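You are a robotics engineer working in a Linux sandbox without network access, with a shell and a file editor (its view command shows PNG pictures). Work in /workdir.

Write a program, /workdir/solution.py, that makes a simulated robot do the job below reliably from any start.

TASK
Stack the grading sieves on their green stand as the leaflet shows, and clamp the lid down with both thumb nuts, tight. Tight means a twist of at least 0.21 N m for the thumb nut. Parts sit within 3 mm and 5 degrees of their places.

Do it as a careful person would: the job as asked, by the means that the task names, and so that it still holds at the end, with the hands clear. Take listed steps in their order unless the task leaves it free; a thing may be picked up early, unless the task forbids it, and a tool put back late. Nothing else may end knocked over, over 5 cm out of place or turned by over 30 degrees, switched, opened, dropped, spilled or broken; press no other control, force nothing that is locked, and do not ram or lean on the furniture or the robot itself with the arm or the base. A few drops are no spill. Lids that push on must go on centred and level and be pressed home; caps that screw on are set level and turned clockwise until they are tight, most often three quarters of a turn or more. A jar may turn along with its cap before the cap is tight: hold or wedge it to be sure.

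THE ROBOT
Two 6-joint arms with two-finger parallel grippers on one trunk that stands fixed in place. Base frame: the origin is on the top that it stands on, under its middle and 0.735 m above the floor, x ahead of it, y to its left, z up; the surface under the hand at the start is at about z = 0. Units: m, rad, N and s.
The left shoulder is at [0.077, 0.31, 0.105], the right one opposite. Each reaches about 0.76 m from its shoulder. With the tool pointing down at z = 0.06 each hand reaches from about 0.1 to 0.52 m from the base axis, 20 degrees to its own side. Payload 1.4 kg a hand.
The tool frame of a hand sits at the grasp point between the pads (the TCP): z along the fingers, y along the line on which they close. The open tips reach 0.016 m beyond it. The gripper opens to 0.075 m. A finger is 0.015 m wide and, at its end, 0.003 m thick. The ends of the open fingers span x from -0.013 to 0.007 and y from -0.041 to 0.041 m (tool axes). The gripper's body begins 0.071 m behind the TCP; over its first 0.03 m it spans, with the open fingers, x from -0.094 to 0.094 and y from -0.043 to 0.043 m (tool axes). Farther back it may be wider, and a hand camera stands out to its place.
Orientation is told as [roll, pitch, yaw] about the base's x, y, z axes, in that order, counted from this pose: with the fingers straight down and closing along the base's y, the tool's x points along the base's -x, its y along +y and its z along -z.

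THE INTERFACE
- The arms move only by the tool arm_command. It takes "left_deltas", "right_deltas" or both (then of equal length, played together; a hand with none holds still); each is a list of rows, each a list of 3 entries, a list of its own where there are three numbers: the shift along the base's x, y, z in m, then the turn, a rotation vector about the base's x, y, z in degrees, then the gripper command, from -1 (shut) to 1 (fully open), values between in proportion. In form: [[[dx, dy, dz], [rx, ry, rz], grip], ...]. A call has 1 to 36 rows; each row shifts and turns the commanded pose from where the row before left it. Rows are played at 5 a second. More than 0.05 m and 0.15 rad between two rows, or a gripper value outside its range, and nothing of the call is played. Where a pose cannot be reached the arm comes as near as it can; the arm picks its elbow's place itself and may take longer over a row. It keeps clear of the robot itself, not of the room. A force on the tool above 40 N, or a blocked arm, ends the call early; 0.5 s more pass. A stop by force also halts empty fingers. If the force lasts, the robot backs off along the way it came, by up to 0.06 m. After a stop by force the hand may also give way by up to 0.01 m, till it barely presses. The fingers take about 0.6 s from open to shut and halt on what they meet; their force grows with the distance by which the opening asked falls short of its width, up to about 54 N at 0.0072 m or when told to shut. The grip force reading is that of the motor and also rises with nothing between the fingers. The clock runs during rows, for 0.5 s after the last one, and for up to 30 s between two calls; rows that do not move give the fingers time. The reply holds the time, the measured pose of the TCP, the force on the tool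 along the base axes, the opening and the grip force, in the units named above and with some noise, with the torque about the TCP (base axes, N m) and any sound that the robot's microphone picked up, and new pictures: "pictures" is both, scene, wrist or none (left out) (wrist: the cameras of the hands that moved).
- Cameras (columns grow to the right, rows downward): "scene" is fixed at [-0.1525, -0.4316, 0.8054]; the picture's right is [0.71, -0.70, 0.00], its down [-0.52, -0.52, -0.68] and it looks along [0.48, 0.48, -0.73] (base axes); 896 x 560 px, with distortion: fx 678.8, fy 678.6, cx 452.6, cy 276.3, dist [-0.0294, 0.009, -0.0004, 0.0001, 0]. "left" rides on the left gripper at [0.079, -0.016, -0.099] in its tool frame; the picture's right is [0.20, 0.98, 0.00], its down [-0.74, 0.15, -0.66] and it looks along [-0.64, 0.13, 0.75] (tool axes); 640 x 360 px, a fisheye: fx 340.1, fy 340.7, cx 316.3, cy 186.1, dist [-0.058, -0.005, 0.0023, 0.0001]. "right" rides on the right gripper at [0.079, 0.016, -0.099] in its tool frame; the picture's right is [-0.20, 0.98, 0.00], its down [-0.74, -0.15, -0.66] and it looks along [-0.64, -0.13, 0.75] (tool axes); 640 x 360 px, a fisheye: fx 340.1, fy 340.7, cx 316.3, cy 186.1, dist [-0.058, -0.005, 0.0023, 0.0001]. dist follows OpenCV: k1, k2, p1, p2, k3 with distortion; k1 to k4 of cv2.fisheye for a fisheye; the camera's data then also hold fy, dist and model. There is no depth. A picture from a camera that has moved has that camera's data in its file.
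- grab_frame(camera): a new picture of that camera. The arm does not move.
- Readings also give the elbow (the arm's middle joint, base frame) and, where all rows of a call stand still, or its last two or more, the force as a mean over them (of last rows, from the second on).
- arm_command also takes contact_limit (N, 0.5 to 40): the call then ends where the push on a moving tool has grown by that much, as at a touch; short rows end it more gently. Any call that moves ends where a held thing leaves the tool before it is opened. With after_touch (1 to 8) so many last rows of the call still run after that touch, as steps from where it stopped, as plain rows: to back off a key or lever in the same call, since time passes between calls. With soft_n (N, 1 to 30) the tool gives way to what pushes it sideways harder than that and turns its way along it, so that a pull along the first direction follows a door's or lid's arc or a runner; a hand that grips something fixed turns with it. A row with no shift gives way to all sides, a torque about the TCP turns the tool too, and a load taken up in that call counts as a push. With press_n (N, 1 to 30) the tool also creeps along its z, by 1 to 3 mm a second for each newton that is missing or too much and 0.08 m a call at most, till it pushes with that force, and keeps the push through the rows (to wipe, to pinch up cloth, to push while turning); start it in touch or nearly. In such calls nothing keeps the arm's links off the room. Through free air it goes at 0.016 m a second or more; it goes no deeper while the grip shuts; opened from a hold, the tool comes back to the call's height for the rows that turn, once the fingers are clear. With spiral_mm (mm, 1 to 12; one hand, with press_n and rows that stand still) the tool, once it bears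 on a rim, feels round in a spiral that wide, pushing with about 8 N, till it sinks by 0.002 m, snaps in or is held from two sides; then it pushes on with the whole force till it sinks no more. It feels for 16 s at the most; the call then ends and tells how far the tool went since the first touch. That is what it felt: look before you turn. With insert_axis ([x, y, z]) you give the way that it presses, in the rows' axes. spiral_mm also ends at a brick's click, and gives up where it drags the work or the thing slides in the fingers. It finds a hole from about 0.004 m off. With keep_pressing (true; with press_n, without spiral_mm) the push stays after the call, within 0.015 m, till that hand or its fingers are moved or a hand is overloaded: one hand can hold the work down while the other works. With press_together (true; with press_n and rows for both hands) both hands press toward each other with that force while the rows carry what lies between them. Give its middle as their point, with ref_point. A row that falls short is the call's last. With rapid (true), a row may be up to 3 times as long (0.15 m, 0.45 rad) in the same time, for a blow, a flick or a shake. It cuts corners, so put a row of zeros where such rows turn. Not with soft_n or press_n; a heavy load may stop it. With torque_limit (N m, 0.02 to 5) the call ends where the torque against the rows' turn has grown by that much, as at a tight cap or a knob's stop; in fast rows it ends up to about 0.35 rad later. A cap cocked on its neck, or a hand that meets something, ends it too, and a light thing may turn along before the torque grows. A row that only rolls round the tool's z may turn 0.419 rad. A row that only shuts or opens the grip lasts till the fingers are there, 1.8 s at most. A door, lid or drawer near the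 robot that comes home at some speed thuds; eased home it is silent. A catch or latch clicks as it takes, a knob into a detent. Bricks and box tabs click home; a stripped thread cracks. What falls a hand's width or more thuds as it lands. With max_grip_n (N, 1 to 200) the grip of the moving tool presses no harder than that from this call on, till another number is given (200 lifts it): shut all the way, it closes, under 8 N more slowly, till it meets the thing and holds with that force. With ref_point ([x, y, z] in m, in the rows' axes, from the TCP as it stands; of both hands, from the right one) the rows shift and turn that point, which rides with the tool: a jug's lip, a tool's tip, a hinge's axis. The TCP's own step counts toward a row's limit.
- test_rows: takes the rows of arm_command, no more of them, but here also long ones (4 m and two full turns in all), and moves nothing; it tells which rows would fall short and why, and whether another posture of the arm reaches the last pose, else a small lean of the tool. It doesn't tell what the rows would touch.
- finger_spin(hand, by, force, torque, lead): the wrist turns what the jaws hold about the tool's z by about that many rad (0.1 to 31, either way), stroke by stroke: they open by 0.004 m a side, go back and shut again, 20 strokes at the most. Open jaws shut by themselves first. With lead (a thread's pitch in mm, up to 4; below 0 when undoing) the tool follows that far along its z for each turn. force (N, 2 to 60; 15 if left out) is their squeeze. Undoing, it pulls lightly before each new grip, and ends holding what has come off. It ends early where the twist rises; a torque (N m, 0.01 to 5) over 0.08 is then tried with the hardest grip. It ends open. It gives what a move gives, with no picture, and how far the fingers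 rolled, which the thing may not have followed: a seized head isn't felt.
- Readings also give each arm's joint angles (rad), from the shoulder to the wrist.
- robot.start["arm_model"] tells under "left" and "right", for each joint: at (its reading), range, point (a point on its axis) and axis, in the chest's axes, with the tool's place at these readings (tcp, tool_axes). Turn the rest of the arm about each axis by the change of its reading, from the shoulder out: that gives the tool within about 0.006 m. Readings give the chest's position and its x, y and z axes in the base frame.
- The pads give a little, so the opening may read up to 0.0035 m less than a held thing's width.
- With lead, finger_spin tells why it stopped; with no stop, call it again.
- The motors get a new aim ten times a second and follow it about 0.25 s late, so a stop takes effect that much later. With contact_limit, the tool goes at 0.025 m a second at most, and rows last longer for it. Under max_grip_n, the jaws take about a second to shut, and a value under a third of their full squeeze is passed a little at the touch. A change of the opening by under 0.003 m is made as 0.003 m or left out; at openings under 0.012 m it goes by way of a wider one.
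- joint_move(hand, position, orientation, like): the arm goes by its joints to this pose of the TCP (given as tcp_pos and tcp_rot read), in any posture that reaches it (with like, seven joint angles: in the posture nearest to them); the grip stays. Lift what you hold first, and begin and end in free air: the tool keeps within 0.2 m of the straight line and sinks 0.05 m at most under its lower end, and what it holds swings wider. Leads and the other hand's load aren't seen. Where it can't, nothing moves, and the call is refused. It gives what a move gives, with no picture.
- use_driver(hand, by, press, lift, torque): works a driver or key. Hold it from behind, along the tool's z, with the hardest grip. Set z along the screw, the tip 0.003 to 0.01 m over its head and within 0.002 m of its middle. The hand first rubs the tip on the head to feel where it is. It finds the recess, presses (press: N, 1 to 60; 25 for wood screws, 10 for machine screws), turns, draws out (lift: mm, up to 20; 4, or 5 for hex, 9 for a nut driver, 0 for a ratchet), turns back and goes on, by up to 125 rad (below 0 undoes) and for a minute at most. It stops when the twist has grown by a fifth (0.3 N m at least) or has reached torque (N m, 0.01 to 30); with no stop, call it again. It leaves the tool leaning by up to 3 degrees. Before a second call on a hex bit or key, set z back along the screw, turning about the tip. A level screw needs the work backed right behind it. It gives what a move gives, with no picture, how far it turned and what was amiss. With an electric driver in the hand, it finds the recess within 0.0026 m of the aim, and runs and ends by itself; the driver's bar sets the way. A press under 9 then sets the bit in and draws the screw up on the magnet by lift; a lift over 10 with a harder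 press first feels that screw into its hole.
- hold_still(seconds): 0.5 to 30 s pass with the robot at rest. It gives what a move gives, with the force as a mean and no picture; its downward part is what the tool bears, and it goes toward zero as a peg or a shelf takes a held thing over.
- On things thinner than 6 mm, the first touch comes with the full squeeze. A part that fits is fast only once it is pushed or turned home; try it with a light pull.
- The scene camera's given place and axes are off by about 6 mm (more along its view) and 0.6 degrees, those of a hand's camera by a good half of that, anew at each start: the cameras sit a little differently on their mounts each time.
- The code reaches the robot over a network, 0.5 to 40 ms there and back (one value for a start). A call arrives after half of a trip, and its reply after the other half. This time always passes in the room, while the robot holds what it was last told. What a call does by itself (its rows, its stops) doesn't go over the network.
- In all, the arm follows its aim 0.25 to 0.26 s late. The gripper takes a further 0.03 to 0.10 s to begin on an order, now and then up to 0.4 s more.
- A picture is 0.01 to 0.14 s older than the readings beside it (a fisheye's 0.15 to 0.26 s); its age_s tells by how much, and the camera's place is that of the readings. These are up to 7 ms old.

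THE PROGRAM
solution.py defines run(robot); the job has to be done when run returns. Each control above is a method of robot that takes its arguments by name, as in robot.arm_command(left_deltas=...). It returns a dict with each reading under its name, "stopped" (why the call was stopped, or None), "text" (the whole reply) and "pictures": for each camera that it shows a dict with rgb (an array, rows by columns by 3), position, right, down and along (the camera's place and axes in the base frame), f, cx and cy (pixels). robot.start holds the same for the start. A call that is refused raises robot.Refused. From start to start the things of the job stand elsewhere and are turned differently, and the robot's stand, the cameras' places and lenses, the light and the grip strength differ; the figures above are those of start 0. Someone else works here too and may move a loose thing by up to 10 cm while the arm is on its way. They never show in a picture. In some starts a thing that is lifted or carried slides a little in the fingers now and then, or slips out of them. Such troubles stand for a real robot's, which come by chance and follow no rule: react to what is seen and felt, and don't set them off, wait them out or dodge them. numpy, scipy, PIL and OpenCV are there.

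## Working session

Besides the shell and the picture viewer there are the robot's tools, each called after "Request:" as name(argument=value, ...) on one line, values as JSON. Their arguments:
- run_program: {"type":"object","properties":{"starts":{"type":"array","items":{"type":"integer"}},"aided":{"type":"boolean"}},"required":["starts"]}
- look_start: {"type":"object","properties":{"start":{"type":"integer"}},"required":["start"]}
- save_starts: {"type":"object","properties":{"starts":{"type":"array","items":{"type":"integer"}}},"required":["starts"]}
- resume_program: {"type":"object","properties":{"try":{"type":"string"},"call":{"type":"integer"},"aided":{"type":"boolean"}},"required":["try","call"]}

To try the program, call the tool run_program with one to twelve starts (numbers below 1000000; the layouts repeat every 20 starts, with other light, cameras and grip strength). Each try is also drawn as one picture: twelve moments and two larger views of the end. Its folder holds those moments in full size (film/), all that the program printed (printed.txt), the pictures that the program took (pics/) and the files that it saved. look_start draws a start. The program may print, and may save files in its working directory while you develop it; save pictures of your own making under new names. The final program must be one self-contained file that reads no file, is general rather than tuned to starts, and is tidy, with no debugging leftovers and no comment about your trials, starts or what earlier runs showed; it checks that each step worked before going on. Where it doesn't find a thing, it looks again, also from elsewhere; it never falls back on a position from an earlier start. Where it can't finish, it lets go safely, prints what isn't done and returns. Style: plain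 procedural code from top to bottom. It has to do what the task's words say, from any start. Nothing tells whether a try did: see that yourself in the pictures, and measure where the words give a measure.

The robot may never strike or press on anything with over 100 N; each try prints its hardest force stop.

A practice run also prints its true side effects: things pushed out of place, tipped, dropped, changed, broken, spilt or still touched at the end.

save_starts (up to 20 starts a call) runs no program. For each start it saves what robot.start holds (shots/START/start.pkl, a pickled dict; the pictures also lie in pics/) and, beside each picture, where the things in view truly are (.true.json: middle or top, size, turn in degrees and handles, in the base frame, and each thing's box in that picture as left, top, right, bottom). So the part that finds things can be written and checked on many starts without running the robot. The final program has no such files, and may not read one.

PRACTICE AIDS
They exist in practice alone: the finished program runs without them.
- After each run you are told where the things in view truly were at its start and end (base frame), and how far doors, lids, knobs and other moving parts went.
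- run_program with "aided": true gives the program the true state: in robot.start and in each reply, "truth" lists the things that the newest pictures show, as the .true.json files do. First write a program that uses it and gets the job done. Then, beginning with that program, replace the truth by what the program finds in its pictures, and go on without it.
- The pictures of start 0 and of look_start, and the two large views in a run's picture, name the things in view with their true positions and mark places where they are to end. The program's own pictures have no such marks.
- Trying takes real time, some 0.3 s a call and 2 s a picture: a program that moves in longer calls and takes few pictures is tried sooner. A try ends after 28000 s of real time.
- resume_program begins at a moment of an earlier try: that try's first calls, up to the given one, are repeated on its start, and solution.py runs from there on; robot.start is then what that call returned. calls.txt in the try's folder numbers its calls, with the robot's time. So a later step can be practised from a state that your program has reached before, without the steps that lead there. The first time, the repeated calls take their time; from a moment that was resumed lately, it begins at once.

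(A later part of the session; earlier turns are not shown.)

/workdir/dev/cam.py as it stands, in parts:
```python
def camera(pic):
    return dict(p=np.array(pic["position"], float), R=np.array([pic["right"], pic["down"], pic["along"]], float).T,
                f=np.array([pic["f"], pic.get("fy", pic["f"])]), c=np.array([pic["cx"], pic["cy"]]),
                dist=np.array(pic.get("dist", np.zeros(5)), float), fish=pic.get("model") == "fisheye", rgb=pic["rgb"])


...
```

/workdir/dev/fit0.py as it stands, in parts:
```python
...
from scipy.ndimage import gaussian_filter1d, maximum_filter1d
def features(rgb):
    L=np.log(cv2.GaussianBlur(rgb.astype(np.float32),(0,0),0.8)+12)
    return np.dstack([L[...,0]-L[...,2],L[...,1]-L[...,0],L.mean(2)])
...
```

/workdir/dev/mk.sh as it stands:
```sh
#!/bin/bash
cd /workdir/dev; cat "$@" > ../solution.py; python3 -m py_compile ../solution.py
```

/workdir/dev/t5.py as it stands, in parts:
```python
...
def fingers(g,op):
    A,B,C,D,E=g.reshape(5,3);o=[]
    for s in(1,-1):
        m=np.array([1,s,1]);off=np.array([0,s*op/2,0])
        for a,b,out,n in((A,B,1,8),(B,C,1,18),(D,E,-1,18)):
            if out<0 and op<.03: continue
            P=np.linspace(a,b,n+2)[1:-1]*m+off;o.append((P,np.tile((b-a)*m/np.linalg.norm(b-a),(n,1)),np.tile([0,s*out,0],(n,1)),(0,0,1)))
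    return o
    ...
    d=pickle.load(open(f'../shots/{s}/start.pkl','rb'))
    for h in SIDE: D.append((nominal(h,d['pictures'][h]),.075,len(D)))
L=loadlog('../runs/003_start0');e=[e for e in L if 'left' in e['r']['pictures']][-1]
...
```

```bash
cd /workdir/dev; cat > p1_head.py <<'E'
"""Stacks the herb grader (pan, fine, medium, coarse sieve, lid) and clamps it with both thumb nuts.

The motors' readings are some degrees and millimetres off the hands' true poses. Every wrist picture is therefore
fitted with a model of the work place, and what that reveals is used to correct the next moves.
Units are m, rad, N and s unless a name or text says degrees. A pose is a pair (position, rotation matrix).
"""
import cv2
import numpy as np
from scipy.ndimage import gaussian_filter1d, maximum_filter1d
from scipy.optimize import least_squares
from scipy.spatial.transform import Rotation

UP = np.array([0.0, 0.0, 1.0])
DOWN_POSE = np.diag([-1.0, 1.0, -1.0])
SIDE = {"left": 1.0, "right": -1.0}
Q_LOW = np.array([-2.58, -1.536, 0.035, -1.536, -1.536, -2.059])
Q_HIGH = np.array([2.58, 2.059, 3.054, 1.536, 1.536, 2.059])

# Sizes of the parts; heights are above the table.
BOARD_HALF, BOARD_TOP = (0.15, 0.4), 0.009
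PLATE_HALF, PLATE_LOW, PLATE_TOP, PLATE_ROUND = (0.0625, 0.09), 0.012, 0.027, 0.003
SEAT_INNER, SEAT_OUTER, SEAT_TOP = 0.046, 0.052, 0.032
ROD_OFFSET, ROD_RADIUS, ROD_TOP = 0.07, 0.004, 0.1935
RIM_RADIUS, WALL_RADIUS, SIEVE_HEIGHT, SIEVE_PITCH = 0.0506, 0.0495, 0.042, 0.036
LID_DISC, BAR_TOP, KNOB_TOP = 0.0102, 0.016, 0.041
BAR_HALF, HOLE_RADIUS, KNOB_RADIUS = (0.083, 0.0115), 0.0047, 0.0125
NUT_RADIUS, NUT_HEIGHT, HUB_RADIUS, HUB_HEIGHT, BORE_RADIUS = 0.0148, 0.018, 0.008, 0.007, 0.004
LEAFLET_HALF, LEAFLET_TOP, LEAFLET_LEAN = 0.21, 0.265, 0.095
ORDER = ("pan", "fine", "medium", "coarse")

state = {}
world = {}


class GiveUp(Exception):
    """A step that cannot be finished."""


# ---------------------------------------------------------------- geometry and the arm

def unit(v):
    return v / (np.linalg.norm(v, axis=-1, keepdims=True) + 1e-12)


def rot(v):
    return cv2.Rodrigues(np.asarray(v, float).reshape(3, 1))[0]


def rotvec(R):
    return Rotation.from_matrix(R).as_rotvec()


def rx(a):
    c, s = np.cos(a), np.sin(a)
    return np.array([[1, 0, 0], [0, c, -s], [0, s, c]])


def ry(a):
    c, s = np.cos(a), np.sin(a)
    return np.array([[c, 0, s], [0, 1, 0], [-s, 0, c]])


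def rz(a):
    c, s = np.cos(a), np.sin(a)
    return np.array([[c, -s, 0], [s, c, 0], [0, 0, 1]])


def at_height(p, z):
    return np.array([p[0], p[1], z])


def compose(a, b):
    return a[0] + a[1] @ b[0], a[1] @ b[1]


def invert(a):
    return -a[1].T @ a[0], a[1].T


def shifted(pose, v):
    return pose[0] + v, pose[1]


def nudged(pose, x):
    """The pose shifted by x[:3] and turned about its own origin by x[3:6]."""
    return pose[0] + x[:3], rot(x[3:6]) @ pose[1]


def difference(a, b):
    """The nudge that takes pose b to pose a."""
    return np.r_[a[0] - b[0], rotvec(a[1] @ b[1].T)]


def tilt_of(R):
    """Degrees between a part's axis and the vertical."""
    return np.degrees(np.arccos(np.clip(R[2, 2], -1, 1)))


def tool_rot(yaw, lean=0.0, roll=0.0):
    """Tool axes for degrees of yaw, of lean about the closing line (fingertips ahead) and of roll to the side."""
    return rz(np.radians(yaw)) @ ry(-np.radians(lean)) @ rx(np.radians(roll)) @ DOWN_POSE


def arm_foot(hand):
    return np.array([0.06, 0.3 * SIDE[hand], 0.0])


def bearing(hand, p):
    """Degrees at which the point lies as seen from the arm's foot."""
    d = p[:2] - arm_foot(hand)[:2]
    return np.degrees(np.arctan2(d[1], d[0]))


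def arm_chain(hand, q):
    """A point on each joint's axis, the axes, and the tool's pose."""
    R = rz(q[0])
    across = R[:, 1]
    shoulder = arm_foot(hand) + R @ [0.02, 0, 0.105]
    R = R @ ry(q[1])
    elbow = shoulder + R @ [0, 0, 0.264]
    R = R @ ry(q[2] - np.pi / 2)
    bend = elbow + R @ [0.245, 0, 0.06]
    R = R @ ry(q[3] - np.pi / 2)
    wrist = bend + R @ [0, 0, -0.074]
    R2 = R @ rx(q[4]) @ rz(q[5])
    points = np.array([arm_foot(hand), shoulder, elbow, bend, wrist, wrist])
    axes = np.array([UP, across, across, across, R[:, 0], R2[:, 2]])
    return points, axes, (wrist + R2 @ [-0.044, 0, -0.1663], R2 @ DOWN_POSE)


def tool_pose(hand, q):
    return arm_chain(hand, q)[2]


def joints_for(hand, pose):
    """Joint angles for the pose; a pose beyond the stretched arm gives angles outside the joints' ranges."""
    p, R = pose
    wrist = p - R @ [0.044, 0, 0.1663] - arm_foot(hand)
    q0 = np.arctan2(wrist[1], wrist[0])
    M = rz(-q0) @ R @ DOWN_POSE
    pitch = np.arctan2(M[0, 2], M[2, 2])
    r = np.hypot(wrist[0], wrist[1]) + 0.074 * np.sin(pitch) - 0.02
    h = wrist[2] + 0.074 * np.cos(pitch) - 0.105
    upper, fore = 0.264, np.hypot(0.245, 0.06)
    c = (r * r + h * h - upper ** 2 - fore ** 2) / (2 * upper * fore)
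    bend = np.arccos(np.clip(c, -1, 1))
    q1 = np.arctan2(r, h) - np.arctan2(fore * np.sin(bend), upper + fore * np.cos(bend))
    q2 = bend + np.arctan2(0.06, 0.245) if c < 0.97 else -1.0
    return np.array([q0, q1, q2, pitch + np.pi - q1 - q2, -np.arcsin(np.clip(M[1, 2], -1, 1)),
                     np.arctan2(M[1, 0], M[1, 1])])


def joint_room(q):
    return float(min((q - Q_LOW).min(), (Q_HIGH - q).min()))


def read_pose(hand):
    a = state["reading"][hand + "_tcp_rot"]
    return np.array(state["reading"][hand + "_tcp_pos"], float), rz(a[2]) @ ry(a[1]) @ rx(a[0]) @ DOWN_POSE


def opening(hand):
    return max(state["reading"][hand + "_opening"], 0.0)


# ---------------------------------------------------------------- how far a hand is off its readings

def error_basis(hand, pose):
    """Joint angles, and how errors in the joints, the tool and the base would show at this read pose."""
    q = joints_for(hand, pose)
    points, axes, _ = arm_chain(hand, np.clip(q, Q_LOW, Q_HIGH))
    joints = np.vstack([np.cross(axes, pose[0] - points).T, axes.T])
    tool = np.kron(np.diag([0.004, 0.05]), pose[1])
    base = np.diag([0.008, 0.008, 0.003, 0.008, 0.008, 0.012])
    return q, joints, np.hstack([joints * 0.012, tool, base]), state["looks"]


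def error_kernel(a, b):
    dq = a[0] - b[0]
    K = a[2] @ b[2].T + (a[1] * (0.012 ** 2 * np.exp(-0.5 * (dq / 0.7) ** 2))) @ b[1].T
    local = np.exp(-0.5 * (dq @ dq) / 0.4 ** 2) + 0.4 * np.exp(-abs(a[3] - b[3]) / 3.0)
    return K + np.diag([0.0012 ** 2] * 3 + [0.004 ** 2] * 3) * local


def note_error(hand, basis, L, y):
    """Adds what a picture told of the hand's error e, in the form y = L e + noise of size one."""
    seen = state["errors"][hand] = state["errors"][hand][-23:] + [(basis, L, y)]
    K = np.block([[La @ error_kernel(a, b) @ Lb.T for b, Lb, _ in seen] for a, La, _ in seen])
    inverse = np.linalg.inv(K + np.eye(len(K)))
    state["solved"][hand] = inverse, inverse @ np.concatenate([s[2] for s in seen])


def hand_error(hand, pose):
    """Mean and covariance of the nudge from this read pose to the true one (a Gaussian process)."""
    a = error_basis(hand, pose)
    if not state["errors"][hand]:
        return np.zeros(6), error_kernel(a, a)
    inverse, weights = state["solved"][hand]
    k = np.hstack([error_kernel(a, b) @ L.T for b, L, _ in state["errors"][hand]])
    return k @ weights, error_kernel(a, a) - k @ inverse @ k.T


def true_pose(hand):
    pose = read_pose(hand)
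    return nudged(pose, hand_error(hand, pose)[0])


def as_read(hand, pose):
    """What the motors read when the tool truly has this pose."""
    guess = pose
    for _ in range(2):
        guess = nudged(pose, -hand_error(hand, guess)[0])
    return guess
E
cat > p2_vision.py <<'E'


# ---------------------------------------------------------------- cameras

def camera(picture):
    """Lens, given pose and the features of a picture: log red/blue, log green/red and log brightness."""
    logs = np.log(cv2.GaussianBlur(picture["rgb"].astype(np.float32), (0, 0), 0.8) + 12)
    axes = np.array([picture["right"], picture["down"], picture["along"]], float).T
    return {"pose": (np.array(picture["position"], float), axes), "rgb": picture["rgb"],
            "f": np.array([picture["f"], picture.get("fy", picture["f"])]), "c": np.array([picture["cx"], picture["cy"]]),
            "dist": np.array(picture.get("dist", np.zeros(5)), float), "fisheye": picture.get("model") == "fisheye",
            "features": np.dstack([logs[..., 0] - logs[..., 2], logs[..., 1] - logs[..., 0], logs.mean(2)])}


def stretch(cam, t):
    k = cam["dist"]
    if cam["fisheye"]:
        return 1 + t * (k[0] + t * (k[1] + t * (k[2] + t * k[3])))
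    return 1 + t * (k[0] + t * (k[1] + t * k[4]))


def project(cam, pose, P):
    X = (np.asarray(P, float) - pose[0]) @ pose[1]
    r = np.hypot(X[..., 0], X[..., 1]) + 1e-12
    a = np.arctan2(r, X[..., 2])
    a = a if cam["fisheye"] else np.tan(np.minimum(a, 1.3))
    return X[..., :2] * (a * stretch(cam, np.minimum(a * a, 2.0)) / r)[..., None] * cam["f"] + cam["c"]


def rays(cam, pose, pixels):
    xy = (np.asarray(pixels, float) - cam["c"]) / cam["f"]
    a = r = np.linalg.norm(xy, axis=-1) + 1e-12
    for _ in range(8):
        a = r / stretch(cam, np.minimum(a * a, 2.0))
    a = a if cam["fisheye"] else np.arctan(a)
    return np.concatenate([xy * (np.sin(a) / r)[..., None], np.cos(a)[..., None]], -1) @ pose[1].T


def on_level(cam, pose, pixels, z):
    d = rays(cam, pose, pixels)
    return pose[0] + d * ((z - pose[0][2]) / np.minimum(d[..., 2], -1e-3))[..., None]


def sample(image, pixels, outside=0):
    g = np.asarray(pixels, np.float32)
    flat = g if g.ndim == 3 else g[None]
    values = cv2.remap(image, flat[..., 0], flat[..., 1], cv2.INTER_LINEAR, borderValue=(outside,) * 3)
    return values if g.ndim == 3 else values[0]


# ---------------------------------------------------------------- edge models
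# An edge is an array with a row for each point: place (3), tangent (3), outward direction (3), the change of the
# features on going outward (3; zeros for any change), and the radius by which the edge is rounded (1).

ANY, LIGHTER, DARKER = (0, 0, 0), (0, 0, 1), (0, 0, -1)
OFF_WOOD, OFF_GREEN, OFF_STEEL, OFF_BRASS = (-1, 0, 0), (0.3, -0.8, 0.1), (1, 0, 0), (-0.7, 0, 0.2)


def edge(P, T, out, change, rounding=0.0):
    rows = np.empty((len(P), 13))
    rows[:, :3], rows[:, 3:6], rows[:, 6:9], rows[:, 9:12], rows[:, 12] = P, T, out, change, rounding
    return rows


def line_edge(a, b, n, out, change, rounding=0.0):
    a, b = np.asarray(a, float), np.asarray(b, float)
    return edge(a + (b - a) * ((np.arange(n) + 0.5) / n)[:, None], unit(b - a), out, change, rounding)


def ring_edge(pose, height, radius, n, change, arc=(0, 2 * np.pi), rounding=0.0):
    a = arc[0] + (arc[1] - arc[0]) * (np.arange(n) + 0.5) / n
    c, s, (x, y, z) = np.cos(a)[:, None], np.sin(a)[:, None], pose[1].T
    return edge(pose[0] + z * height + (radius - rounding) * (c * x + s * y), c * y - s * x, c * x + s * y, change, rounding)


def facing(eye, pose):
    """The angle about a part's axis at which it faces the eye."""
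    d = pose[1].T @ (eye - pose[0])
    return np.arctan2(d[1], d[0])


def flank_edges(eye, pose, low, high, radius, n, change):
    """Both sides of a cylinder's outline."""
    z = pose[1][:, 2]
    out = unit(np.cross(z, pose[0] - eye))
    return np.vstack([line_edge(pose[0] + z * low, pose[0] + z * high, n, s * out, change, radius) for s in (1, -1)])


def slab_edges(eye, pose, half, low, high, spacing, change, rounding=0.0):
    """The outline of a flat box as seen from above."""
    edges = []
    for k in range(4):
        out, along = (pose[1] @ rz(k * np.pi / 2)).T[:2]
        middle = pose[0] + out * (half[k % 2] - rounding)
        middle = middle + pose[1][:, 2] * (low + rounding if (eye - middle) @ out > 0 else high - rounding)
        reach = along * (half[1 - k % 2] - 2 * rounding - 0.001)
        edges.append(line_edge(middle - reach, middle + reach, int(2 * half[1 - k % 2] / spacing + 0.37), out, change, rounding))
    return np.vstack(edges)


def finger_edges(gap):
    """The fingers' outlines in the tool's frame."""
    corners = np.array([[8.2, 1.7, 11], [8.2, 6.1, -13.8], [8.3, 21.1, -50], [-10.8, -1.0, 3.3], [-63.9, 2.4, -54.8]]) * 1e-3
    edges = []
    for s in (1, -1):
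        P = (corners + [0, gap / 2, 0]) * [1, s, 1]
        edges += [line_edge(P[0], P[1], 12, [0, s, 0], LIGHTER), line_edge(P[1], P[2], 24, [0, s, 0], LIGHTER),
                  line_edge(P[3], P[4], 24, [0, -s, 0], LIGHTER)]
    return np.vstack(edges)


def finger_mask(cam, mount, gap):
    """The pixels that the gripper covers."""
    mask = np.zeros(cam["rgb"].shape[:2], np.uint8)
    tip = [[8, 0, 16], [8, 3, 16], [0, 0, 16], [8, 6, -14], [8, 0, -14], [-26, 0, -14], [-24, 5, -14]]
    root = [[8, 6, -14], [8, 0, -14], [-26, 0, -14], [8, 22, -50], [8, 23, -64], [8, 2, -64], [-70, 2, -60], [-70, 23, -64]]
    hulls = [(np.array(h) * 1e-3 + [0, gap / 2, 0]) * [1, s, 1] for h in (tip, root) for s in (1, -1)]
    hulls.append(np.array([[0.008, y, z] for y in np.linspace(-0.05, 0.05, 5) for z in (-0.064, -0.085)]))
    for P in hulls:
        cv2.fillConvexPoly(mask, cv2.convexHull(np.round(project(cam, mount, P)).astype(np.int32)), 1)
    return np.maximum(cv2.dilate(mask, np.ones((7, 7))), lens_mask(cam))


def lens_mask(cam):
    """The dark corners of a fisheye picture."""
    v, u = np.indices(cam["rgb"].shape[:2])
    return (cam["fisheye"] & (np.hypot(u - cam["c"][0], v - cam["c"][1]) > 0.97 * cam["f"][0])).astype(np.uint8)


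def hidden(eye, P, solids):
    """Which points lie behind one of the upright cylinders (place, radius, low, high)."""
    behind = np.zeros(len(P), bool)
    d = P - eye
    for centre, radius, low, high in solids:
        e = eye[:2] - centre[:2]
        a, b = (d[:, :2] ** 2).sum(1) + 1e-12, d[:, :2] @ e
        root = b * b - a * (e @ e - radius ** 2)
        t0, t1 = [(-b + s * np.sqrt(np.maximum(root, 0))) / a for s in (-1, 1)]
        t0, t1 = np.maximum(t0, 0), np.minimum(t1, 1 - 0.003 / np.linalg.norm(d, axis=1))
        z0, z1 = eye[2] + d[:, 2] * t0, eye[2] + d[:, 2] * t1
        behind |= (root > 0) & (t0 < t1) & (np.maximum(z0, z1) > low) & (np.minimum(z0, z1) < high)
    return behind


# ---------------------------------------------------------------- fitting models to a picture

def edge_places(eye, rows):
    across = unit(np.cross(rows[:, 3:6], rows[:, :3] - eye))
    return rows[:, :3] + across * (rows[:, 12] * np.sign((across * rows[:, 6:9]).sum(1)))[:, None]


def edge_peaks(cam, mask, pixels, normals, change, reach):
    """Across each model point: the offsets searched, how much each looks like its edge, and the exact offsets."""
    steps = np.arange(-reach - 1, reach + 1.01, 0.5)
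    grid = pixels[:, None] + steps[None, :, None] * normals[:, None]
    along = (normals[:, ::-1] * [1, -1])[:, None]
    profile = sum(sample(cam["features"], grid + a * along) for a in (-1.3, 0, 1.3)) / 3
    slope = profile[:, 4:] - profile[:, :-4]
    steps, grid = steps[2:-2], grid[:, 2:-2]
    strength = np.where(change.any(1)[:, None], (slope * change[:, None]).sum(2), np.linalg.norm(slope * [1, 1, 0.7], axis=2))
    before, here, after = strength[:, :-2], strength[:, 1:-1], strength[:, 2:]
    found = (here > before) & (here >= after) & (here > 0.04) & (sample(mask, grid, 1)[:, 1:-1] == 0)
    exact = steps[1:-1] + np.where(found, 0.25 * (before - after) / np.minimum(before - 2 * here + after, -1e-9), 0)
    return steps[1:-1], found * np.minimum(here / 0.14, 1), exact


def coarse_search(steps, peaks, J, offset, cov, precision, reach):
    """The step of the parameters that puts most model points on edges, by random search that narrows down."""
    rng = np.random.default_rng(0)
    best, rows = np.zeros(J.shape[1]), np.arange(len(J))
    for blur in np.geomspace(max(reach / 6, 1.5), 1.2, 6):
        near = gaussian_filter1d(maximum_filter1d(peaks, int(2 * blur) | 1, axis=1), 1.4 * blur, axis=1)
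        near[:, [0, -1]] = 0
        X = rng.multivariate_normal(best, cov, 1200)
        X[0] = best
        index = np.clip(np.round((X @ J.T - steps[0]) * 2).astype(int), 0, len(steps) - 1)
        score = near[rows, index].sum(1) - (((X + offset) @ precision) * (X + offset)).sum(1)
        top = X[np.argsort(-score)[:40]]
        best, cov = top[:12].mean(0), 1.3 * np.cov(top.T).reshape(cov.shape)
    return best


def fit_edges(cam, model, mean, cov, mask, solids=(), start=None, search=True):
    """Finds x for which model(x) = (camera pose, {name: edge}) lies on the picture's edges.

    Returns x, its covariance, the picture's own evidence (normal equations about x), and for each name the
    number of points in view and the share of them that lie on an edge.
    """
    x, precision = np.array(mean if start is None else start, float), np.linalg.inv(cov)
    size = np.array(mask.shape[::-1])
    mask = cv2.copyMakeBorder(mask[3:-3, 3:-3], 3, 3, 3, 3, cv2.BORDER_CONSTANT, value=1)

    def pixels_at(x):
        pose, edges = model(x)
        return project(cam, pose, edge_places(pose[0], np.vstack(list(edges.values()))))

    for stage in range(0 if search else 2, 4):
        pose, edges = model(x)
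        rows = np.vstack(list(edges.values()))
        names = np.concatenate([[name] * len(e) for name, e in edges.items()])
        P = edge_places(pose[0], rows)
        u = project(cam, pose, P)
        normals = unit(project(cam, pose, P + 1e-4 * rows[:, 3:6]) - u)[:, ::-1] * [1, -1]
        normals *= np.sign(((project(cam, pose, P + 1e-4 * rows[:, 6:9]) - u) * normals).sum(1))[:, None]
        J = np.stack([((pixels_at(x + 1e-6 * e) - u) * normals).sum(1) / 1e-6 for e in np.eye(len(x))], 1)
        keep = (u > 2).all(1) & (u < size - 3).all(1) & ((P - pose[0]) @ pose[1][:, 2] > 0) & (np.abs(J).max(1) < 3e4)
        keep &= ~hidden(pose[0], P, solids)
        if stage >= 2:
            keep &= sample(mask, u, 1) == 0
        if keep.sum() < 8:
            return {"x": x, "cov": cov, "A": 0 * cov, "b": 0 * x, "seen": {name: (0, 0.0) for name in edges}}
        u, normals, J, rows, names = u[keep], normals[keep], J[keep], rows[keep], names[keep]
        spread = cov * (1.0, 0.1, 0, 0)[stage]
        reach = int(np.clip(3 * np.percentile(np.sqrt(((J @ spread) * J).sum(1)), 80), 5, 60))
        steps, peaks, exact = edge_peaks(cam, mask, u, normals, rows[:, 9:12], reach)
        step = coarse_search(steps, peaks, J, x - mean, spread, precision, reach) if reach > 5 else 0 * x
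        for width in (2.5, 2, 1.5, 1.2, 1, 1):
            misses = exact - (J @ step)[:, None]
            pick = np.arange(len(u)), (peaks * np.exp(-0.5 * (misses / (1.3 * width)) ** 2)).argmax(1)
            miss = misses[pick]
            weight = 0.7 * peaks[pick] / (1 + (miss / width) ** 2) ** 2
            A, b = (J * weight[:, None]).T @ J, (J * weight[:, None]).T @ miss
            last = np.linalg.solve(A + precision, b - precision @ (x + step - mean))
            step = step + last
        x = x + step
    hit = (peaks[pick] > 0) & (np.abs(miss) < 1.5)
    seen = {name: (int((names == name).sum()), float(hit[names == name].sum() / max((names == name).sum(), 1))) for name in edges}
    return {"x": x, "cov": np.linalg.inv(A + precision), "A": A, "b": b - A @ last, "seen": seen}


def find_mount(hand, cam):
    """The camera's pose in the tool's frame, from where it sees the open fingers."""
    s = SIDE[hand]
    along, right = unit(np.array([-0.6428, s * 0.1334, 0.7543])), np.array([s * 0.2032, 0.9791, 0])
    right = unit(right - along * (right @ along))
    drawn = np.array([0.079, -s * 0.0165, -0.0987]), np.array([right, np.cross(along, right), along]).T
    edges = {"fingers": finger_edges(opening(hand))}
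    fit = fit_edges(cam, lambda x: (nudged(drawn, x), edges), np.zeros(6), np.diag([0.0035 ** 2] * 3 + [0.004 ** 2] * 3), lens_mask(cam))
    return nudged(drawn, fit["x"]), fit["seen"]["fingers"][1]


# ---------------------------------------------------------------- models of the things
# A thing's pose has its origin in the middle of its foot; world["things"] holds those that are not in a hand.

def rod_foot(k, stand=None):
    stand = stand or world["stand"]
    return stand[0] + stand[1][:, 1] * ROD_OFFSET * k


def board_edges(eye, pose):
    return slab_edges(eye, pose, BOARD_HALF, 0, BOARD_TOP, 0.01, OFF_WOOD)


def stand_edges(eye, pose):
    edges = {"plate": slab_edges(eye, pose, PLATE_HALF, PLATE_LOW, PLATE_TOP, 0.005, OFF_GREEN, PLATE_ROUND)}
    a = facing(eye, pose)
    if not world["stack"]:
        edges["seat"] = np.vstack([ring_edge(pose, SEAT_TOP, SEAT_OUTER, 20, DARKER, (a - 1.1, a + 1.1)),
                                   ring_edge(pose, SEAT_TOP, SEAT_INNER, 20, LIGHTER, (a + 2, a + 4.3))])
    edges["rods"] = np.vstack([flank_edges(eye, (rod_foot(k, pose), pose[1]), 0.04, ROD_TOP - 0.003, ROD_RADIUS, 24, ANY) for k in (1, -1)])
    return edges


def thing_edges(eye, name, pose):
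    a = facing(eye, pose)
    if name in ORDER:
        return ring_edge(pose, SIEVE_HEIGHT - 0.0007, RIM_RADIUS, 80, OFF_STEEL, rounding=0.0007)
    if name == "lid":
        holes = [ring_edge(shifted(pose, pose[1][:, 0] * ROD_OFFSET * k), BAR_TOP, HOLE_RADIUS, 14, ANY) for k in (1, -1)]
        discs = [ring_edge(pose, LID_DISC, RIM_RADIUS, 30, ANY, (b + 0.35, b + np.pi - 0.35)) for b in (0, np.pi)]
        return np.vstack(holes + discs + [slab_edges(eye, pose, BAR_HALF, BAR_TOP, BAR_TOP, 0.004, ANY),
                                          ring_edge(pose, KNOB_TOP, KNOB_RADIUS, 12, LIGHTER, (a + 1.6, a + 4.7), 0.002),
                                          flank_edges(eye, pose, KNOB_TOP - 0.014, KNOB_TOP - 0.002, KNOB_RADIUS, 4, LIGHTER)])
    return nut_edges(eye, pose)


def nut_edges(eye, pose):
    a = facing(eye, pose)
    view = pose[1][:, 2] @ unit(eye - pose[0] - pose[1][:, 2] * NUT_HEIGHT / 2)
    near, far = (HUB_HEIGHT, NUT_HEIGHT) if view > 0 else (NUT_HEIGHT, HUB_HEIGHT)
    return np.vstack([ring_edge(pose, near, NUT_RADIUS, 24, OFF_BRASS, (a - 1.5, a + 1.5)),
                      ring_edge(pose, far, NUT_RADIUS, 24, OFF_BRASS, (a + 1.64, a + 4.64)),
                      flank_edges(eye, pose, HUB_HEIGHT, NUT_HEIGHT, NUT_RADIUS, 4, OFF_BRASS),
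                      ring_edge(pose, NUT_HEIGHT if view > 0 else 0, BORE_RADIUS, 10, ANY)])


def solid_of(name, pose):
    """An upright cylinder that the thing fills."""
    if name in ORDER:
        return pose[0], RIM_RADIUS - 0.001, pose[0][2], pose[0][2] + SIEVE_HEIGHT - 0.003
    if name == "lid":
        return pose[0], RIM_RADIUS - 0.002, pose[0][2], pose[0][2] + LID_DISC - 0.002
    return pose[0], NUT_RADIUS - 0.003, pose[0][2] + HUB_HEIGHT + 0.003, pose[0][2] + NUT_HEIGHT - 0.003


def look(hand, free=None, picture=None):
    """Takes a wrist picture and learns the hand's true pose from it.

    free gives things, lying or held, whose poses are found too: {name: six spreads of shift and turn}.
    Returns the fit; its "poses" are those things' poses. The caller decides whether to believe them.
    """
    cam = camera(picture or call("grab_frame", camera=hand)["pictures"][hand])
    free, mount, read, held = free or {}, state["mount"][hand], read_pose(hand), state["held"][hand]
    state["looks"] += 1
    error, error_cov = hand_error(hand, read)
    things = dict(world["things"])
    if held:
        things[held[0]] = compose(nudged(read, error), held[1])
    known = [name for name in things if name in free or name in world["sure"]]

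    def poses_at(x):
        tool = nudged(read, x)
        poses = {name: compose(tool, held[1]) if held and name == held[0] else things[name] for name in known}
        for i, name in enumerate(free):
            poses[name] = nudged_thing(name, poses[name], x[6 + 6 * i:12 + 6 * i])
        return compose(tool, mount), poses

    def model(x):
        eye, poses = poses_at(x)
        edges = {"board": board_edges(eye[0], world["board"]), **stand_edges(eye[0], world["stand"])}
        return eye, {**edges, **{name: thing_edges(eye[0], name, pose) for name, pose in poses.items()}}

    spreads = np.concatenate([np.zeros(6)] + [np.maximum(s, 1e-5) for s in free.values()])
    cov = np.diag(spreads ** 2)
    cov[:6, :6] = error_cov
    fit = fit_edges(cam, model, np.r_[error, 0 * spreads[6:]], cov, finger_mask(cam, mount, opening(hand)),
                    [solid_of(name, pose) for name, pose in things.items()])
    fit["eye"], fit["poses"] = poses_at(fit["x"])
    fit["cam"], fit["tool"], fit["model"] = cam, nudged(read, fit["x"]), model
    fixed = [fit["seen"][name] for name in fit["seen"] if name not in free]
    fit["located"] = sum(n * share for n, share in fixed) > max(20, 0.45 * sum(n for n, _ in fixed))
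    if fit["located"]:
        A, b, extra = fit["A"], fit["b"], np.diag(1 / spreads[6:] ** 2)
        gain = A[:6, 6:] @ np.linalg.inv(A[6:, 6:] + extra)
        values, vectors = np.linalg.eigh(A[:6, :6] - gain @ A[6:, :6])
        roots = np.sqrt(np.maximum(values, 1e-3))
        L = (vectors * roots).T
        pull = b[:6] - gain @ (b[6:] - extra @ fit["x"][6:])
        note_error(hand, error_basis(hand, read), L, L @ fit["x"][:6] + vectors.T @ pull / roots)
    return fit


def nudged_thing(name, pose, x):
    """A thing's pose nudged about the height at which it is gripped."""
    height = (SIEVE_HEIGHT if name in ORDER else KNOB_TOP - 0.01 if name == "lid" else 0.012) * UP
    return compose(nudged(compose(pose, (height, np.eye(3))), x), (-height, np.eye(3)))
E
cat > p3_motion.py <<'E'


# ---------------------------------------------------------------- clearance

def hand_balls(hand, gap, held):
    """Balls (x, y, z, radius in the tool's frame) that fill the gripper, its camera and what it holds."""
    finger = np.array([[4, 2, 12, 3], [2, 3, 4, 5], [-6, 2, 2, 4], [2, 4, -8, 6], [-14, 3, -9, 5], [0, 7, -22, 8], [-13, 6, -22, 8],
                       [-25, 4, -22, 6], [-2, 11, -38, 10], [-20, 10, -38, 10], [-38, 7, -38, 8], [-4, 13, -55, 12],
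                       [-27, 13, -55, 12], [-50, 12, -55, 12], [-72, 12, -64, 13], [-84, 12, -74, 13]]) * 1e-3
    finger = finger + [0, gap / 2, 0, 0]
    side = -SIDE[hand]
    body = [[x, y, -76, 13] for x in (-82, -56, -30, -4) for y in (-32, -11, 11, 32)]
    body += [[-44, 0, z, 32] for z in (-105, -135, -166)] + [[-80, 0, -105, 20]]
    body += [[86, 17 * side, -107, 20], [62, 13 * side, -112, 10], [42, 10 * side, -116, 10], [22, 7 * side, -120, 10], [2, 4 * side, -124, 10]]
    balls = [finger, finger * [1, -1, 1, 1], np.array(body) * 1e-3]
    if held:
        own = thing_balls(held[0])
        balls.append(np.c_[held[1][0] + own[:, :3] @ held[1][1].T, own[:, 3]])
    return np.vstack(balls)


def thing_balls(name):
    a = np.linspace(0, 2 * np.pi, 20, endpoint=False)
    ring = np.c_[np.cos(a), np.sin(a), 0 * a, 0 * a]
    if name in ORDER:
        return np.vstack([ring * (RIM_RADIUS - 0.008) + [0, 0, z, 0.008] for z in (0.008, 0.021, 0.034)])
    if name == "lid":
        bar = [[x * k, 0, 0.014, 0.011] for x in (0.058, 0.073) for k in (1, -1)]
        return np.vstack([ring * (RIM_RADIUS - 0.006) + [0, 0, 0.006, 0.006], bar, [[0, 0, 0.029, 0.014]]])
    return ring[::2] * 0.008 + [0, 0, 0.01, 0.008]


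def arm_balls(hand, q):
    points = arm_chain(hand, q)[0]
    forearm = np.linspace(points[2] + 0.03 * UP, points[3], 6)
    upper = np.linspace(points[1], points[2], 6)
    return np.c_[np.vstack([forearm, upper, points[4] + unit(at_height(points[3] - points[1], 0)) * 0.04]), np.full(13, 0.045)]


def cylinder_gap(P, centre, radius, top, wall=None):
    side, above = np.hypot(P[:, 0] - centre[0], P[:, 1] - centre[1]) - radius, P[:, 2] - top
    if wall:
        side = np.abs(side + wall) - wall
    return np.hypot(np.maximum(side, 0), np.maximum(above, 0)) + np.minimum(np.maximum(side, above), 0)


def box_gap(P, pose, half, top):
    local = (P - pose[0]) @ pose[1]
    d = np.c_[np.abs(local[:, :2]) - half, local[:, 2] - top]
    return np.linalg.norm(np.maximum(d, 0), axis=1) + np.minimum(d.max(1), 0)


def gaps(balls, skip=()):
    """How far each ball is from the nearest thing in the room, leaving out those named."""
    P = balls[:, :3]
    found = [P[:, 2] + ("ground" in skip), np.hypot(P[:, 0], P[:, 1]) - 0.07]
    if "ground" not in skip:
        found.append(box_gap(P, world["board"], BOARD_HALF, BOARD_TOP))
    if "plate" not in skip:
        found.append(box_gap(P, world["stand"], PLATE_HALF, SEAT_TOP))
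    found += [cylinder_gap(P, rod_foot(k), ROD_RADIUS, ROD_TOP) for k in (1, -1) if k not in skip]
    sheet = world["leaflet"]
    slope = ry(np.arctan2(LEAFLET_LEAN, LEAFLET_TOP))
    found.append(box_gap(P, compose(sheet, (slope[:, 0] * 0.1, slope)), (0.1, LEAFLET_HALF), np.hypot(LEAFLET_LEAN, LEAFLET_TOP)))
    for name, pose in world["things"].items():
        if name in skip:
            continue
        if name in ORDER:
            found.append(cylinder_gap(P, pose[0], RIM_RADIUS, pose[0][2] + SIEVE_HEIGHT))
        elif name == "lid":
            found += [cylinder_gap(P, pose[0], RIM_RADIUS, pose[0][2] + LID_DISC), box_gap(P, pose, BAR_HALF, BAR_TOP),
                      cylinder_gap(P, pose[0], KNOB_RADIUS, pose[0][2] + KNOB_TOP)]
        else:
            found.append(np.linalg.norm(P - pose[0] - pose[1][:, 2] * 0.011, axis=1) - 0.016)
    return np.min(found, 0) - balls[:, 3]


def placed(balls, pose):
    return np.c_[pose[0] + balls[:, :3] @ pose[1].T, balls[:, 3]]


def clearance(hand, poses, gap, held=None, skip=()):
    """For each true pose of the tool, how far the arm and its load stay from everything else."""
    own = hand_balls(hand, gap, held)
    balls = np.array([np.vstack([placed(own, pose), arm_balls(hand, joints_for(hand, pose))]) for pose in poses])
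    room = gaps(balls.reshape(-1, 4), skip).reshape(len(poses), -1).min(1)
    other = "right" if hand == "left" else "left"
    pose = read_pose(other)
    rest = np.vstack([placed(hand_balls(other, 0.075, state["held"][other])[10::4], pose), arm_balls(other, joints_for(other, pose))])
    apart = np.linalg.norm(balls[:, ::3, None, :3] - rest[:, :3], axis=3) - balls[:, ::3, None, 3] - rest[:, 3]
    return np.minimum(room, apart.min((1, 2)) - 0.02)


# ---------------------------------------------------------------- moving

def call(name, **arguments):
    reply = getattr(state["robot"], name)(**arguments)
    state["reading"].update({key: value for key, value in reply.items() if key.startswith(("left_", "right_"))})
    return reply


def play(hand, poses, gap=None, rest=0, **options):
    """Sends read poses as rows, then so many still rows. Returns why the arm stopped, or None."""
    if gap is not None:
        state["grip"][hand] = float(np.clip(gap / 0.0375 - 1, -1, 1))
    rows = []
    for pose in list(poses) + [poses[-1] if len(poses) else state["aim"][hand]] * rest:
        step = difference(pose, state["aim"][hand])
        parts = int(max(np.linalg.norm(step[:3]) / 0.045, np.linalg.norm(step[3:]) / 0.14)) + 1
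        rows += [[(step[:3] / parts).tolist(), np.degrees(step[3:] / parts).tolist(), state["grip"][hand]]] * parts
        state["aim"][hand] = pose
    for i in range(0, len(rows), 36):
        reply = call("arm_command", **{hand + "_deltas": rows[i:i + 36]}, **options)
        if reply["stopped"]:
            state["aim"][hand] = read_pose(hand)
            return reply["stopped"]
    return None


def set_gap(hand, gap, **options):
    return play(hand, [], gap, 1, **options)


def straight(a, b, step=0.012, turn=0.07):
    d = difference(b, a)
    n = int(max(np.linalg.norm(d[:3]) / step, np.linalg.norm(d[3:]) / turn)) + 1
    return [nudged(a, d * (i + 1) / n) for i in range(n)]


def slide(hand, pose, step=0.012, **options):
    """Moves in a straight line to a true pose."""
    return play(hand, straight(state["aim"][hand], as_read(hand, pose), step), **options)


def settle(hand, pose, within=0.0008, tries=5):
    """Corrects what friction leaves of the way to a true pose. Returns the distance that remains."""
    goal = as_read(hand, pose)
    for i in range(tries + 1):
        miss = difference(goal, read_pose(hand))
        if i == tries or (np.linalg.norm(miss[:3]) < within and np.linalg.norm(miss[3:]) < 8 * within):
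            return np.linalg.norm(miss[:3])
        aim = nudged(state["aim"][hand], 0.8 * miss)
        lead = difference(aim, goal)
        lead *= min(1, 0.012 / (np.linalg.norm(lead[:3]) + 1e-9), 0.05 / (np.linalg.norm(lead[3:]) + 1e-9))
        play(hand, [nudged(goal, lead)])


def joint_path(hand, corners, step=0.03, turn=0.11):
    """Read poses along straight lines in joint space, slower at the corners."""
    poses = []
    for a, b in zip(corners, corners[1:]):
        fine = [tool_pose(hand, a + (b - a) * t) for t in np.linspace(0, 1, 5)]
        moves = np.array([difference(p, q) for p, q in zip(fine, fine[1:])])
        n = int(4.8 * max(np.linalg.norm(moves[:, :3], axis=1).max() / step, np.linalg.norm(moves[:, 3:], axis=1).max() / turn)) + 1
        t = np.arange(1, n + 1) / n
        poses += [tool_pose(hand, a + (b - a) * s) for s in t - 0.4 * np.sin(2 * np.pi * t) / (2 * np.pi)]
    return poses


def find_route(hand, start, goal, gap):
    """Corners of a way in joint space that keeps clear of everything, or None."""
    held = state["held"][hand]
    ends = [tool_pose(hand, q) for q in (start, goal)]
    errors = [hand_error(hand, pose)[0] for pose in ends]
    error = np.mean([np.r_[e[:3], pose[1].T @ e[3:]] for e, pose in zip(errors, ends)], 0)

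    def room(qs):
        poses = [tool_pose(hand, q) for q in qs]
        return poses, clearance(hand, [(p + error[:3], R @ rot(error[3:])) for p, R in poses], gap, held)

    end_room = room([start, goal])[1]

    def passable(a, b):
        n = int(np.abs((b - a) * [1, 1, 1, 0.6, 0.5, 0.4]).sum() / 0.04) + 2
        poses, found = room([a + (b - a) * t for t in np.linspace(0, 1, n)])
        wanted = np.min([[0.022] * n] + [[r - 0.003 + 0.15 * np.linalg.norm(p - end[0]) for p, _ in poses] for r, end in zip(end_room, ends)], 0)
        return (found >= wanted).all()

    if passable(start, goal):
        return [start, goal]
    rng = np.random.default_rng(0)
    reached = [[[start]], [[goal]]]
    for i in range(500):
        mine, theirs = reached[i % 2], reached[1 - i % 2]
        way = mine[0] if i < 60 or rng.random() < 0.4 else mine[rng.integers(len(mine))]
        q = way[-1] + (theirs[0][0] - way[-1]) * rng.random() * rng.choice([0, 0.5, 1])
        q = q + rng.normal(size=6) * [0.1, 0.1, 0.1, 0.15, 0.08, 0.15] + np.array([0, -0.45, 0, 0.1, 0, 0]) * rng.random()
        q[2] -= 0.4 * rng.random()
        q = np.clip(q, Q_LOW + 0.03, Q_HIGH - 0.03)
        if room([q])[1][0] < 0.022 or not passable(way[-1], q):
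            continue
        mine.append(way + [q])
        for other in [theirs[0]] + sorted(theirs[1:], key=lambda w: np.abs(w[-1] - q).sum())[:2]:
            if passable(q, other[-1]):
                route = mine[-1] + other[::-1]
                return route[::-1] if i % 2 else route
    return None


def travel(hand, pose, gap=None):
    """Goes round all obstacles to a true pose."""
    start = np.clip(joints_for(hand, state["aim"][hand]), Q_LOW, Q_HIGH)
    goal = joints_for(hand, as_read(hand, pose))
    route = joint_room(goal) > -0.05 and find_route(hand, start, np.clip(goal, Q_LOW + 0.005, Q_HIGH - 0.005), max(opening(hand), gap or 0))
    if not route:
        raise GiveUp(f"the {hand} arm has no free way to {np.round(pose[0], 3)}")
    return play(hand, joint_path(hand, route), gap)


def reachable(hand, pose, room=0.04):
    return joint_room(joints_for(hand, as_read(hand, pose))) > room


def begin(robot):
    state.update(robot=robot, reading=dict(robot.start), looks=0, errors={hand: [] for hand in SIDE}, solved={},
                 held={hand: None for hand in SIDE}, grip={hand: 1.0 for hand in SIDE}, mount={})
    state["aim"] = {hand: read_pose(hand) for hand in SIDE}
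    world.clear()
    world.update(things={}, sure=set(), stack=[])
E
cat > dbg.py <<'E'


import pickle, copy, traceback, time
np.set_printoptions(precision=4, suppress=True, linewidth=200)
LOG = []
_call, _look = call, look
def call(name, **kw):
    r = _call(name, **kw)
    state['ncall'] = state.get('ncall', 0) + (name != 'grab_frame')
    if r.get('truth'): state['truth'] = {**state.get('truth', {}), **{t['name'] + ('' if t['name'] != 'thumb nut' else str(i)): t for i, t in enumerate(r['truth'])}}; state['truth_now'] = r['truth']
    if r.get('pictures'): state['pic'] = r['pictures']
    if r.get('stopped'): print('   STOP', name, r['stopped'])
    for l in r.get('text', '').split('\n'):
        if 'sound' in l or 'hear' in l: print('   SOUND', state['ncall'], l)
    if 't' in r: state['t'] = r['t']
    state['reply'] = r
    return r
def snapshot():
    return copy.deepcopy(({k: v for k, v in state.items() if k not in ('robot', 'reading', 'pic', 'reply', 'truth', 'truth_now', 'scene')}, {k: v for k, v in state['reading'].items() if k.startswith(('left_', 'right_'))}, world))
def overlay(cam, pose, edges, scale=1.5):
    im = cv2.resize(((cam['rgb'][..., ::-1] / 255.) ** .75 * 255).astype(np.uint8), None, fx=scale, fy=scale, interpolation=cv2.INTER_CUBIC)
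    for e in edges.values():
        for u in project(cam, pose, edge_places(pose[0], e)):
            if np.abs(u).max() < 3000: cv2.circle(im, tuple(np.round(((u + .5) * scale - .5) * 16).astype(int)), 10, (0, 255, 0), -1, cv2.LINE_AA, 4)
    return im
def look(hand, free=None, picture=None, **kw):
    picture = picture or call('grab_frame', camera=hand)['pictures'][hand]
    snap = snapshot(); before = true_pose(hand)
    fit = _look(hand, free, picture, **kw)
    n = len(LOG)
    LOG.append(dict(hand=hand, free=free, kw=kw, pic={**picture, 'rgb': cv2.imencode('.png', picture['rgb'])[1]}, snap=snap, truth=state.get('truth_now'), x=fit['x'], poses=fit['poses'], tool=fit['tool'], seen=fit['seen'], ncall=state.get('ncall')))
    d = difference(fit['tool'], before)
    print(f"   look{n} c{state.get('ncall')} {hand[0]} {'ok' if fit['located'] else 'LOST'} d", np.round(d[:3] * 1e3, 1), np.round(np.degrees(d[3:]), 1), 'sd', np.round(np.sqrt(np.diag(fit['cov'])[:3]) * 1e3, 1), ' '.join(f'{k}:{a}/{b:.2f}' for k, (a, b) in fit['seen'].items() if a), *[f"| {k} {np.round(fit['poses'][k][0] * 1e3, 1)} tilt {tilt_of(fit['poses'][k][1]):.1f}" for k in free or {}])
    cv2.imwrite(f'look{n:03d}.jpg', overlay(fit['cam'], *fit['model'](fit['x'])), [1, 88])
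    return fit
def show(hand, tag=''):
    r = state['reading']; p, R = true_pose(hand); d = difference(read_pose(hand), state['aim'][hand])
    print(tag, 'c%s' % state.get('ncall'), 'p', np.round(p * 1e3, 1), 'lag', np.round(d[:3] * 1e3, 1), np.round(np.degrees(d[3:]), 1), 'F', r[hand + '_contact_force'], 'T', r[hand + '_wrist_torque'], 'open', r[hand + '_opening'], r[hand + '_finger_force'])
NAMES = {'catch pan': 'pan', 'fine sieve': 'fine', 'medium sieve': 'medium', 'coarse sieve': 'coarse', 'clamp lid': 'lid'}
def world_from_truth(truth):
    n = 0
    for t in truth:
        c, a = np.array(t['centre']), np.radians(t['yaw'])
        if t['name'] in NAMES: world['things'][NAMES[t['name']]] = (at_height(c, t['foot_top_z'][0]), rz(a))
        elif t['name'] == 'thumb nut': world['things'][f'nut{n}'] = (at_height(c, t['foot_top_z'][0]), np.eye(3)); n += 1
        elif t['name'] == 'sieve leaflet': world['leaflet'] = (at_height(c, 0) - [.0965, 0, 0], rz(a + np.pi / 2))
        else: world['stand' if 'stand' in t['name'] else 'board'] = (at_height(c, 0), rz(a + np.pi / 2))
def tell(*names):
    r = call('grab_frame', camera='scene')
    for t in r.get('truth', []):
        if any(n in t['name'] for n in names): print('   TRUE', t['name'], t['centre'], 'yaw', t['yaw'], 'tilt', t['tilt'], t['foot_top_z'])
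def save():
    pickle.dump(LOG, open('log.pkl', 'wb'))
E
cat > e3.py <<'E'

def stack_try(h, name, yaw_pick, yaw_place, lean, side, depth=0.004):
    T = world['things'][name]
    def grasp(foot, yaw):
        R = tool_rot(yaw, lean)
        return foot + UP * (SIEVE_HEIGHT - depth) - side * WALL_RADIUS * R[:, 1], R
    g = grasp(T[0], yaw_pick)
    travel(h, shifted(g, UP * .05), .04)
    f = look(h, {name: [.004, .004, 0, 0, 0, 0]}); T = world['things'][name] = f['poses'][name]
    g = grasp(T[0], yaw_pick)
    slide(h, shifted(g, UP * .025)); slide(h, g); settle(h, g); show(h, 'at grasp')
    f = look(h, {name: [.002, .002, 0, 0, 0, 0]})
    set_gap(h, 0); show(h, 'shut'); tell(name)
    state['held'][h] = (name, compose(invert(true_pose(h)), world['things'].pop(name)))
    slide(h, shifted(g, UP * .05)); show(h, 'lifted')
    def relook():
        f = look(h, {name: [.003, .003, .003, .06, .06, 0]}); state['held'][h] = (name, compose(invert(f['tool']), f['poses'][name]))
    relook(); tell(name)
    n = len(world['stack']); seat = at_height(world['stand'][0], PLATE_TOP + n * SIEVE_PITCH)
    def goal(up):
        R = tool_rot(yaw_place, lean); ax = R @ state['held'][h][1][1][:, 2]
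        R = rot(np.cross(ax, UP)) @ R
        return seat + UP * up - R @ state['held'][h][1][0], R
    travel(h, goal(.03)); relook()
    slide(h, goal(.012)); settle(h, goal(.012)); relook(); settle(h, goal(.012)); show(h, 'hover'); tell(name)
    for up in (.008, .004, 0, -.004):
        play(h, [shifted(state['aim'][h], -UP * .004)], rest=2); show(h, up)
    relook(); tell(name)
    set_gap(h, .02); state['held'][h] = None
    world['things'][name] = (seat, np.eye(3)); world['stack'].append(name)
    p, R = true_pose(h)
    slide(h, (p + UP * .03, R)); look(h, {name: [.002, .002, .003, .03, .03, 0]}); tell(name, 'stand')

def run(robot):
    begin(robot); world_from_truth(robot.start['truth'])
    try:
        for h in SIDE:
            state['mount'][h], q = find_mount(h, camera(robot.start['pictures'][h])); print(h, state['mount'][h][0], q)
        h = 'left'
        travel(h, (np.array([.26, .27, .2]), tool_rot(-40, 12))); look(h)
        travel(h, (np.array([.27, .14, .13]), tool_rot(-20, 3))); look(h)
        stack_try(h, 'pan', -105, -105, 15, -1)
        stack_try(h, 'fine', -20, -105, 15, -1)
    except Exception: traceback.print_exc(file=__import__('sys').stdout)
    save()
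E
./mk.sh p1_head.py p2_vision.py p3_motion.py dbg.py e3.py
```

```text
(no output)
```

Request:
run_program(starts=[0], aided=true)

```text
start 0: the program ran to its end; ended at 78 s after 83 calls; force stops 0; side effects: none; picture: runs/005_start0/film.png
truly, at the start (base frame, m): catch pan middle [0.281, -0.074, 0.03], turned -90.0 degrees; fine sieve middle [0.303, 0.426, 0.03], turned 32.0 degrees; medium sieve middle [0.337, -0.286, 0.03], turned 20.0 degrees; coarse sieve middle [0.281, 0.266, 0.03], turned -90.0 degrees; clamp lid middle [0.441, -0.109, 0.03], turned -78.0 degrees; thumb nut middle [0.488, 0.386, 0.018], turned 18.0 degrees; thumb nut middle [0.389, 0.248, 0.018], turned -149.0 degrees; sieve work board middle [0.351, 0.096, 0.005], turned -90.0 degrees; sieve stand middle [0.391, 0.096, 0.101], turned -90.0 degrees; sieve leaflet middle [0.626, 0.029, 0.133], turned -89.0 degrees
truly, at the end (base frame, m): catch pan middle [0.401, 0.094, 0.054], turned -84.0 degrees; fine sieve middle [0.394, 0.093, 0.091], turned -48.0 degrees; medium sieve middle [0.337, -0.286, 0.03], turned 20.0 degrees; coarse sieve middle [0.281, 0.266, 0.03], turned -90.0 degrees; clamp lid middle [0.441, -0.109, 0.03], turned -78.0 degrees; thumb nut middle [0.488, 0.386, 0.018], turned 18.0 degrees; thumb nut middle [0.389, 0.248, 0.018], turned -149.0 degrees; sieve stand middle [0.391, 0.096, 0.101], turned -90.0 degrees; sieve work board middle [0.351, 0.096, 0.005], turned -90.0 degrees; sieve leaflet middle [0.626, 0.029, 0.133], turned -89.0 degrees
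:57/0.82 rods:51/0.94 fine:58/0.95 | fine [303.  425.2   9. ] tilt 0.0
at grasp c37 p [320.  471.1  47.2] lag [-0.8 -0.9 -0.2] [-0.3  0.1 -0.1] F [0.9, 0.5, 0.2] T [0.03, -0.03, -0.03] open 0.0406 0.1
   look10 c37 l ok d [-0.9 -0.6 -1.3] [-0.2  0.   0.3] sd [0.9 0.2 0.2] board:43/0.95 plate:34/0.85 rods:28/0.93 fine:71/0.97 | fine [303.8 425.1   9. ] tilt 0.0
shut c38 p [319.8 470.7  46.2] lag [-0.1 -0.7  0.1] [-0.1 -0.1 -0.1] F [-0.3, -0.2, 0.3] T [0.04, 0.01, 0.0] open 0.0032 53.7
   TRUE fine sieve [0.308, 0.424, 0.032] yaw 39.0 tilt 2 [0.008, 0.055]
lifted c39 p [318.7 470.3  92.5] lag [-1.2 -1.4 -4.7] [-0.4  0.7 -0.1] F [0.6, -0.3, -2.4] T [0.07, -0.05, 0.01] open 0.0032 53.2
   look11 c39 l ok d [ 0.5  0.3 -0.6] [0.1 0.1 0. ] sd [0.7 0.3 0.6] board:55/0.80 plate:49/0.76 rods:43/0.98 fine:57/0.82 | fine [305.9 423.8  58. ] tilt 2.6
   TRUE fine sieve [0.306, 0.424, 0.078] yaw 38.0 tilt 2 [0.054, 0.101]
   look12 c40 l ok d [ 0.3 -0.5  0.3] [-0.1  0.1  0.1] sd [0.3 0.2 0.5] board:64/0.89 plate:26/0.62 rods:28/0.86 fine:57/0.75 | fine [393.4  95.4  92.9] tilt 1.0
   look13 c46 l ok d [-0.7 -0.3  0.4] [-0.2  0.1 -0. ] sd [0.3 0.2 0.4] board:68/0.84 plate:27/0.52 rods:29/0.83 fine:57/0.77 | fine [391.2  93.5  82.4] tilt 1.5
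hover c51 p [438.9  87.6 119.1] lag [ 1.1 -3.3 20. ] [-3.5 -1.4  0.4] F [2.0, 1.3, 7.5] T [-0.55, 0.46, -0.03] open 0.0032 53.6
   TRUE fine sieve [0.39, 0.093, 0.104] yaw -46.0 tilt 2 [0.081, 0.128]
0.008 c52 p [440.   86.9 119. ] lag [ 2.2 -4.  24. ] [-3.8 -1.9  0.4] F [2.2, 2.0, 9.0] T [-0.6, 0.52, -0.02] open 0.0032 53.9
0.004 c53 p [440.1  86.4 118.5] lag [ 2.4 -4.5 27.6] [-4.2 -2.   0.4] F [2.2, 1.1, 10.5] T [-0.68, 0.54, -0.04] open 0.0032 54.0
0 c54 p [440.   85.9 117.4] lag [ 2.3 -5.  30.5] [-4.7 -1.9  0.4] F [2.2, 1.2, 11.2] T [-0.76, 0.59, -0.1] open 0.0032 54.0
-0.004 c55 p [441.   85.2 117.2] lag [ 3.3 -5.7 34.5] [-5.  -2.5  0.4] F [-0.1, 3.1, 10.3] T [-0.86, 0.54, -0.15] open 0.0032 53.8
   look14 c55 l ok d [-0.2  0.2  0.8] [-0.2  0.  -0. ] sd [0.3 0.2 0.4] board:68/0.81 plate:25/0.60 rods:29/0.79 fine:57/0.79 | fine [394.6  90.1  80.2] tilt 3.6
   TRUE fine sieve [0.392, 0.091, 0.102] yaw -46.0 tilt 4 [0.077, 0.128]
   look15 c57 l ok d [-1.3 -0.1 -2.1] [ 0.3 -0.2 -0. ] sd [0.3 0.3 0.5] board:77/0.95 plate:21/0.67 rods:36/0.42 fine:71/0.42 | fine [391.7  94.4  63. ] tilt 2.1
   TRUE fine sieve [0.394, 0.093, 0.091] yaw -48.0 tilt 9 [0.06, 0.122]
   TRUE sieve stand [0.391, 0.096, 0.101] yaw -90.0 tilt 0 [0.009, 0.194]
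```

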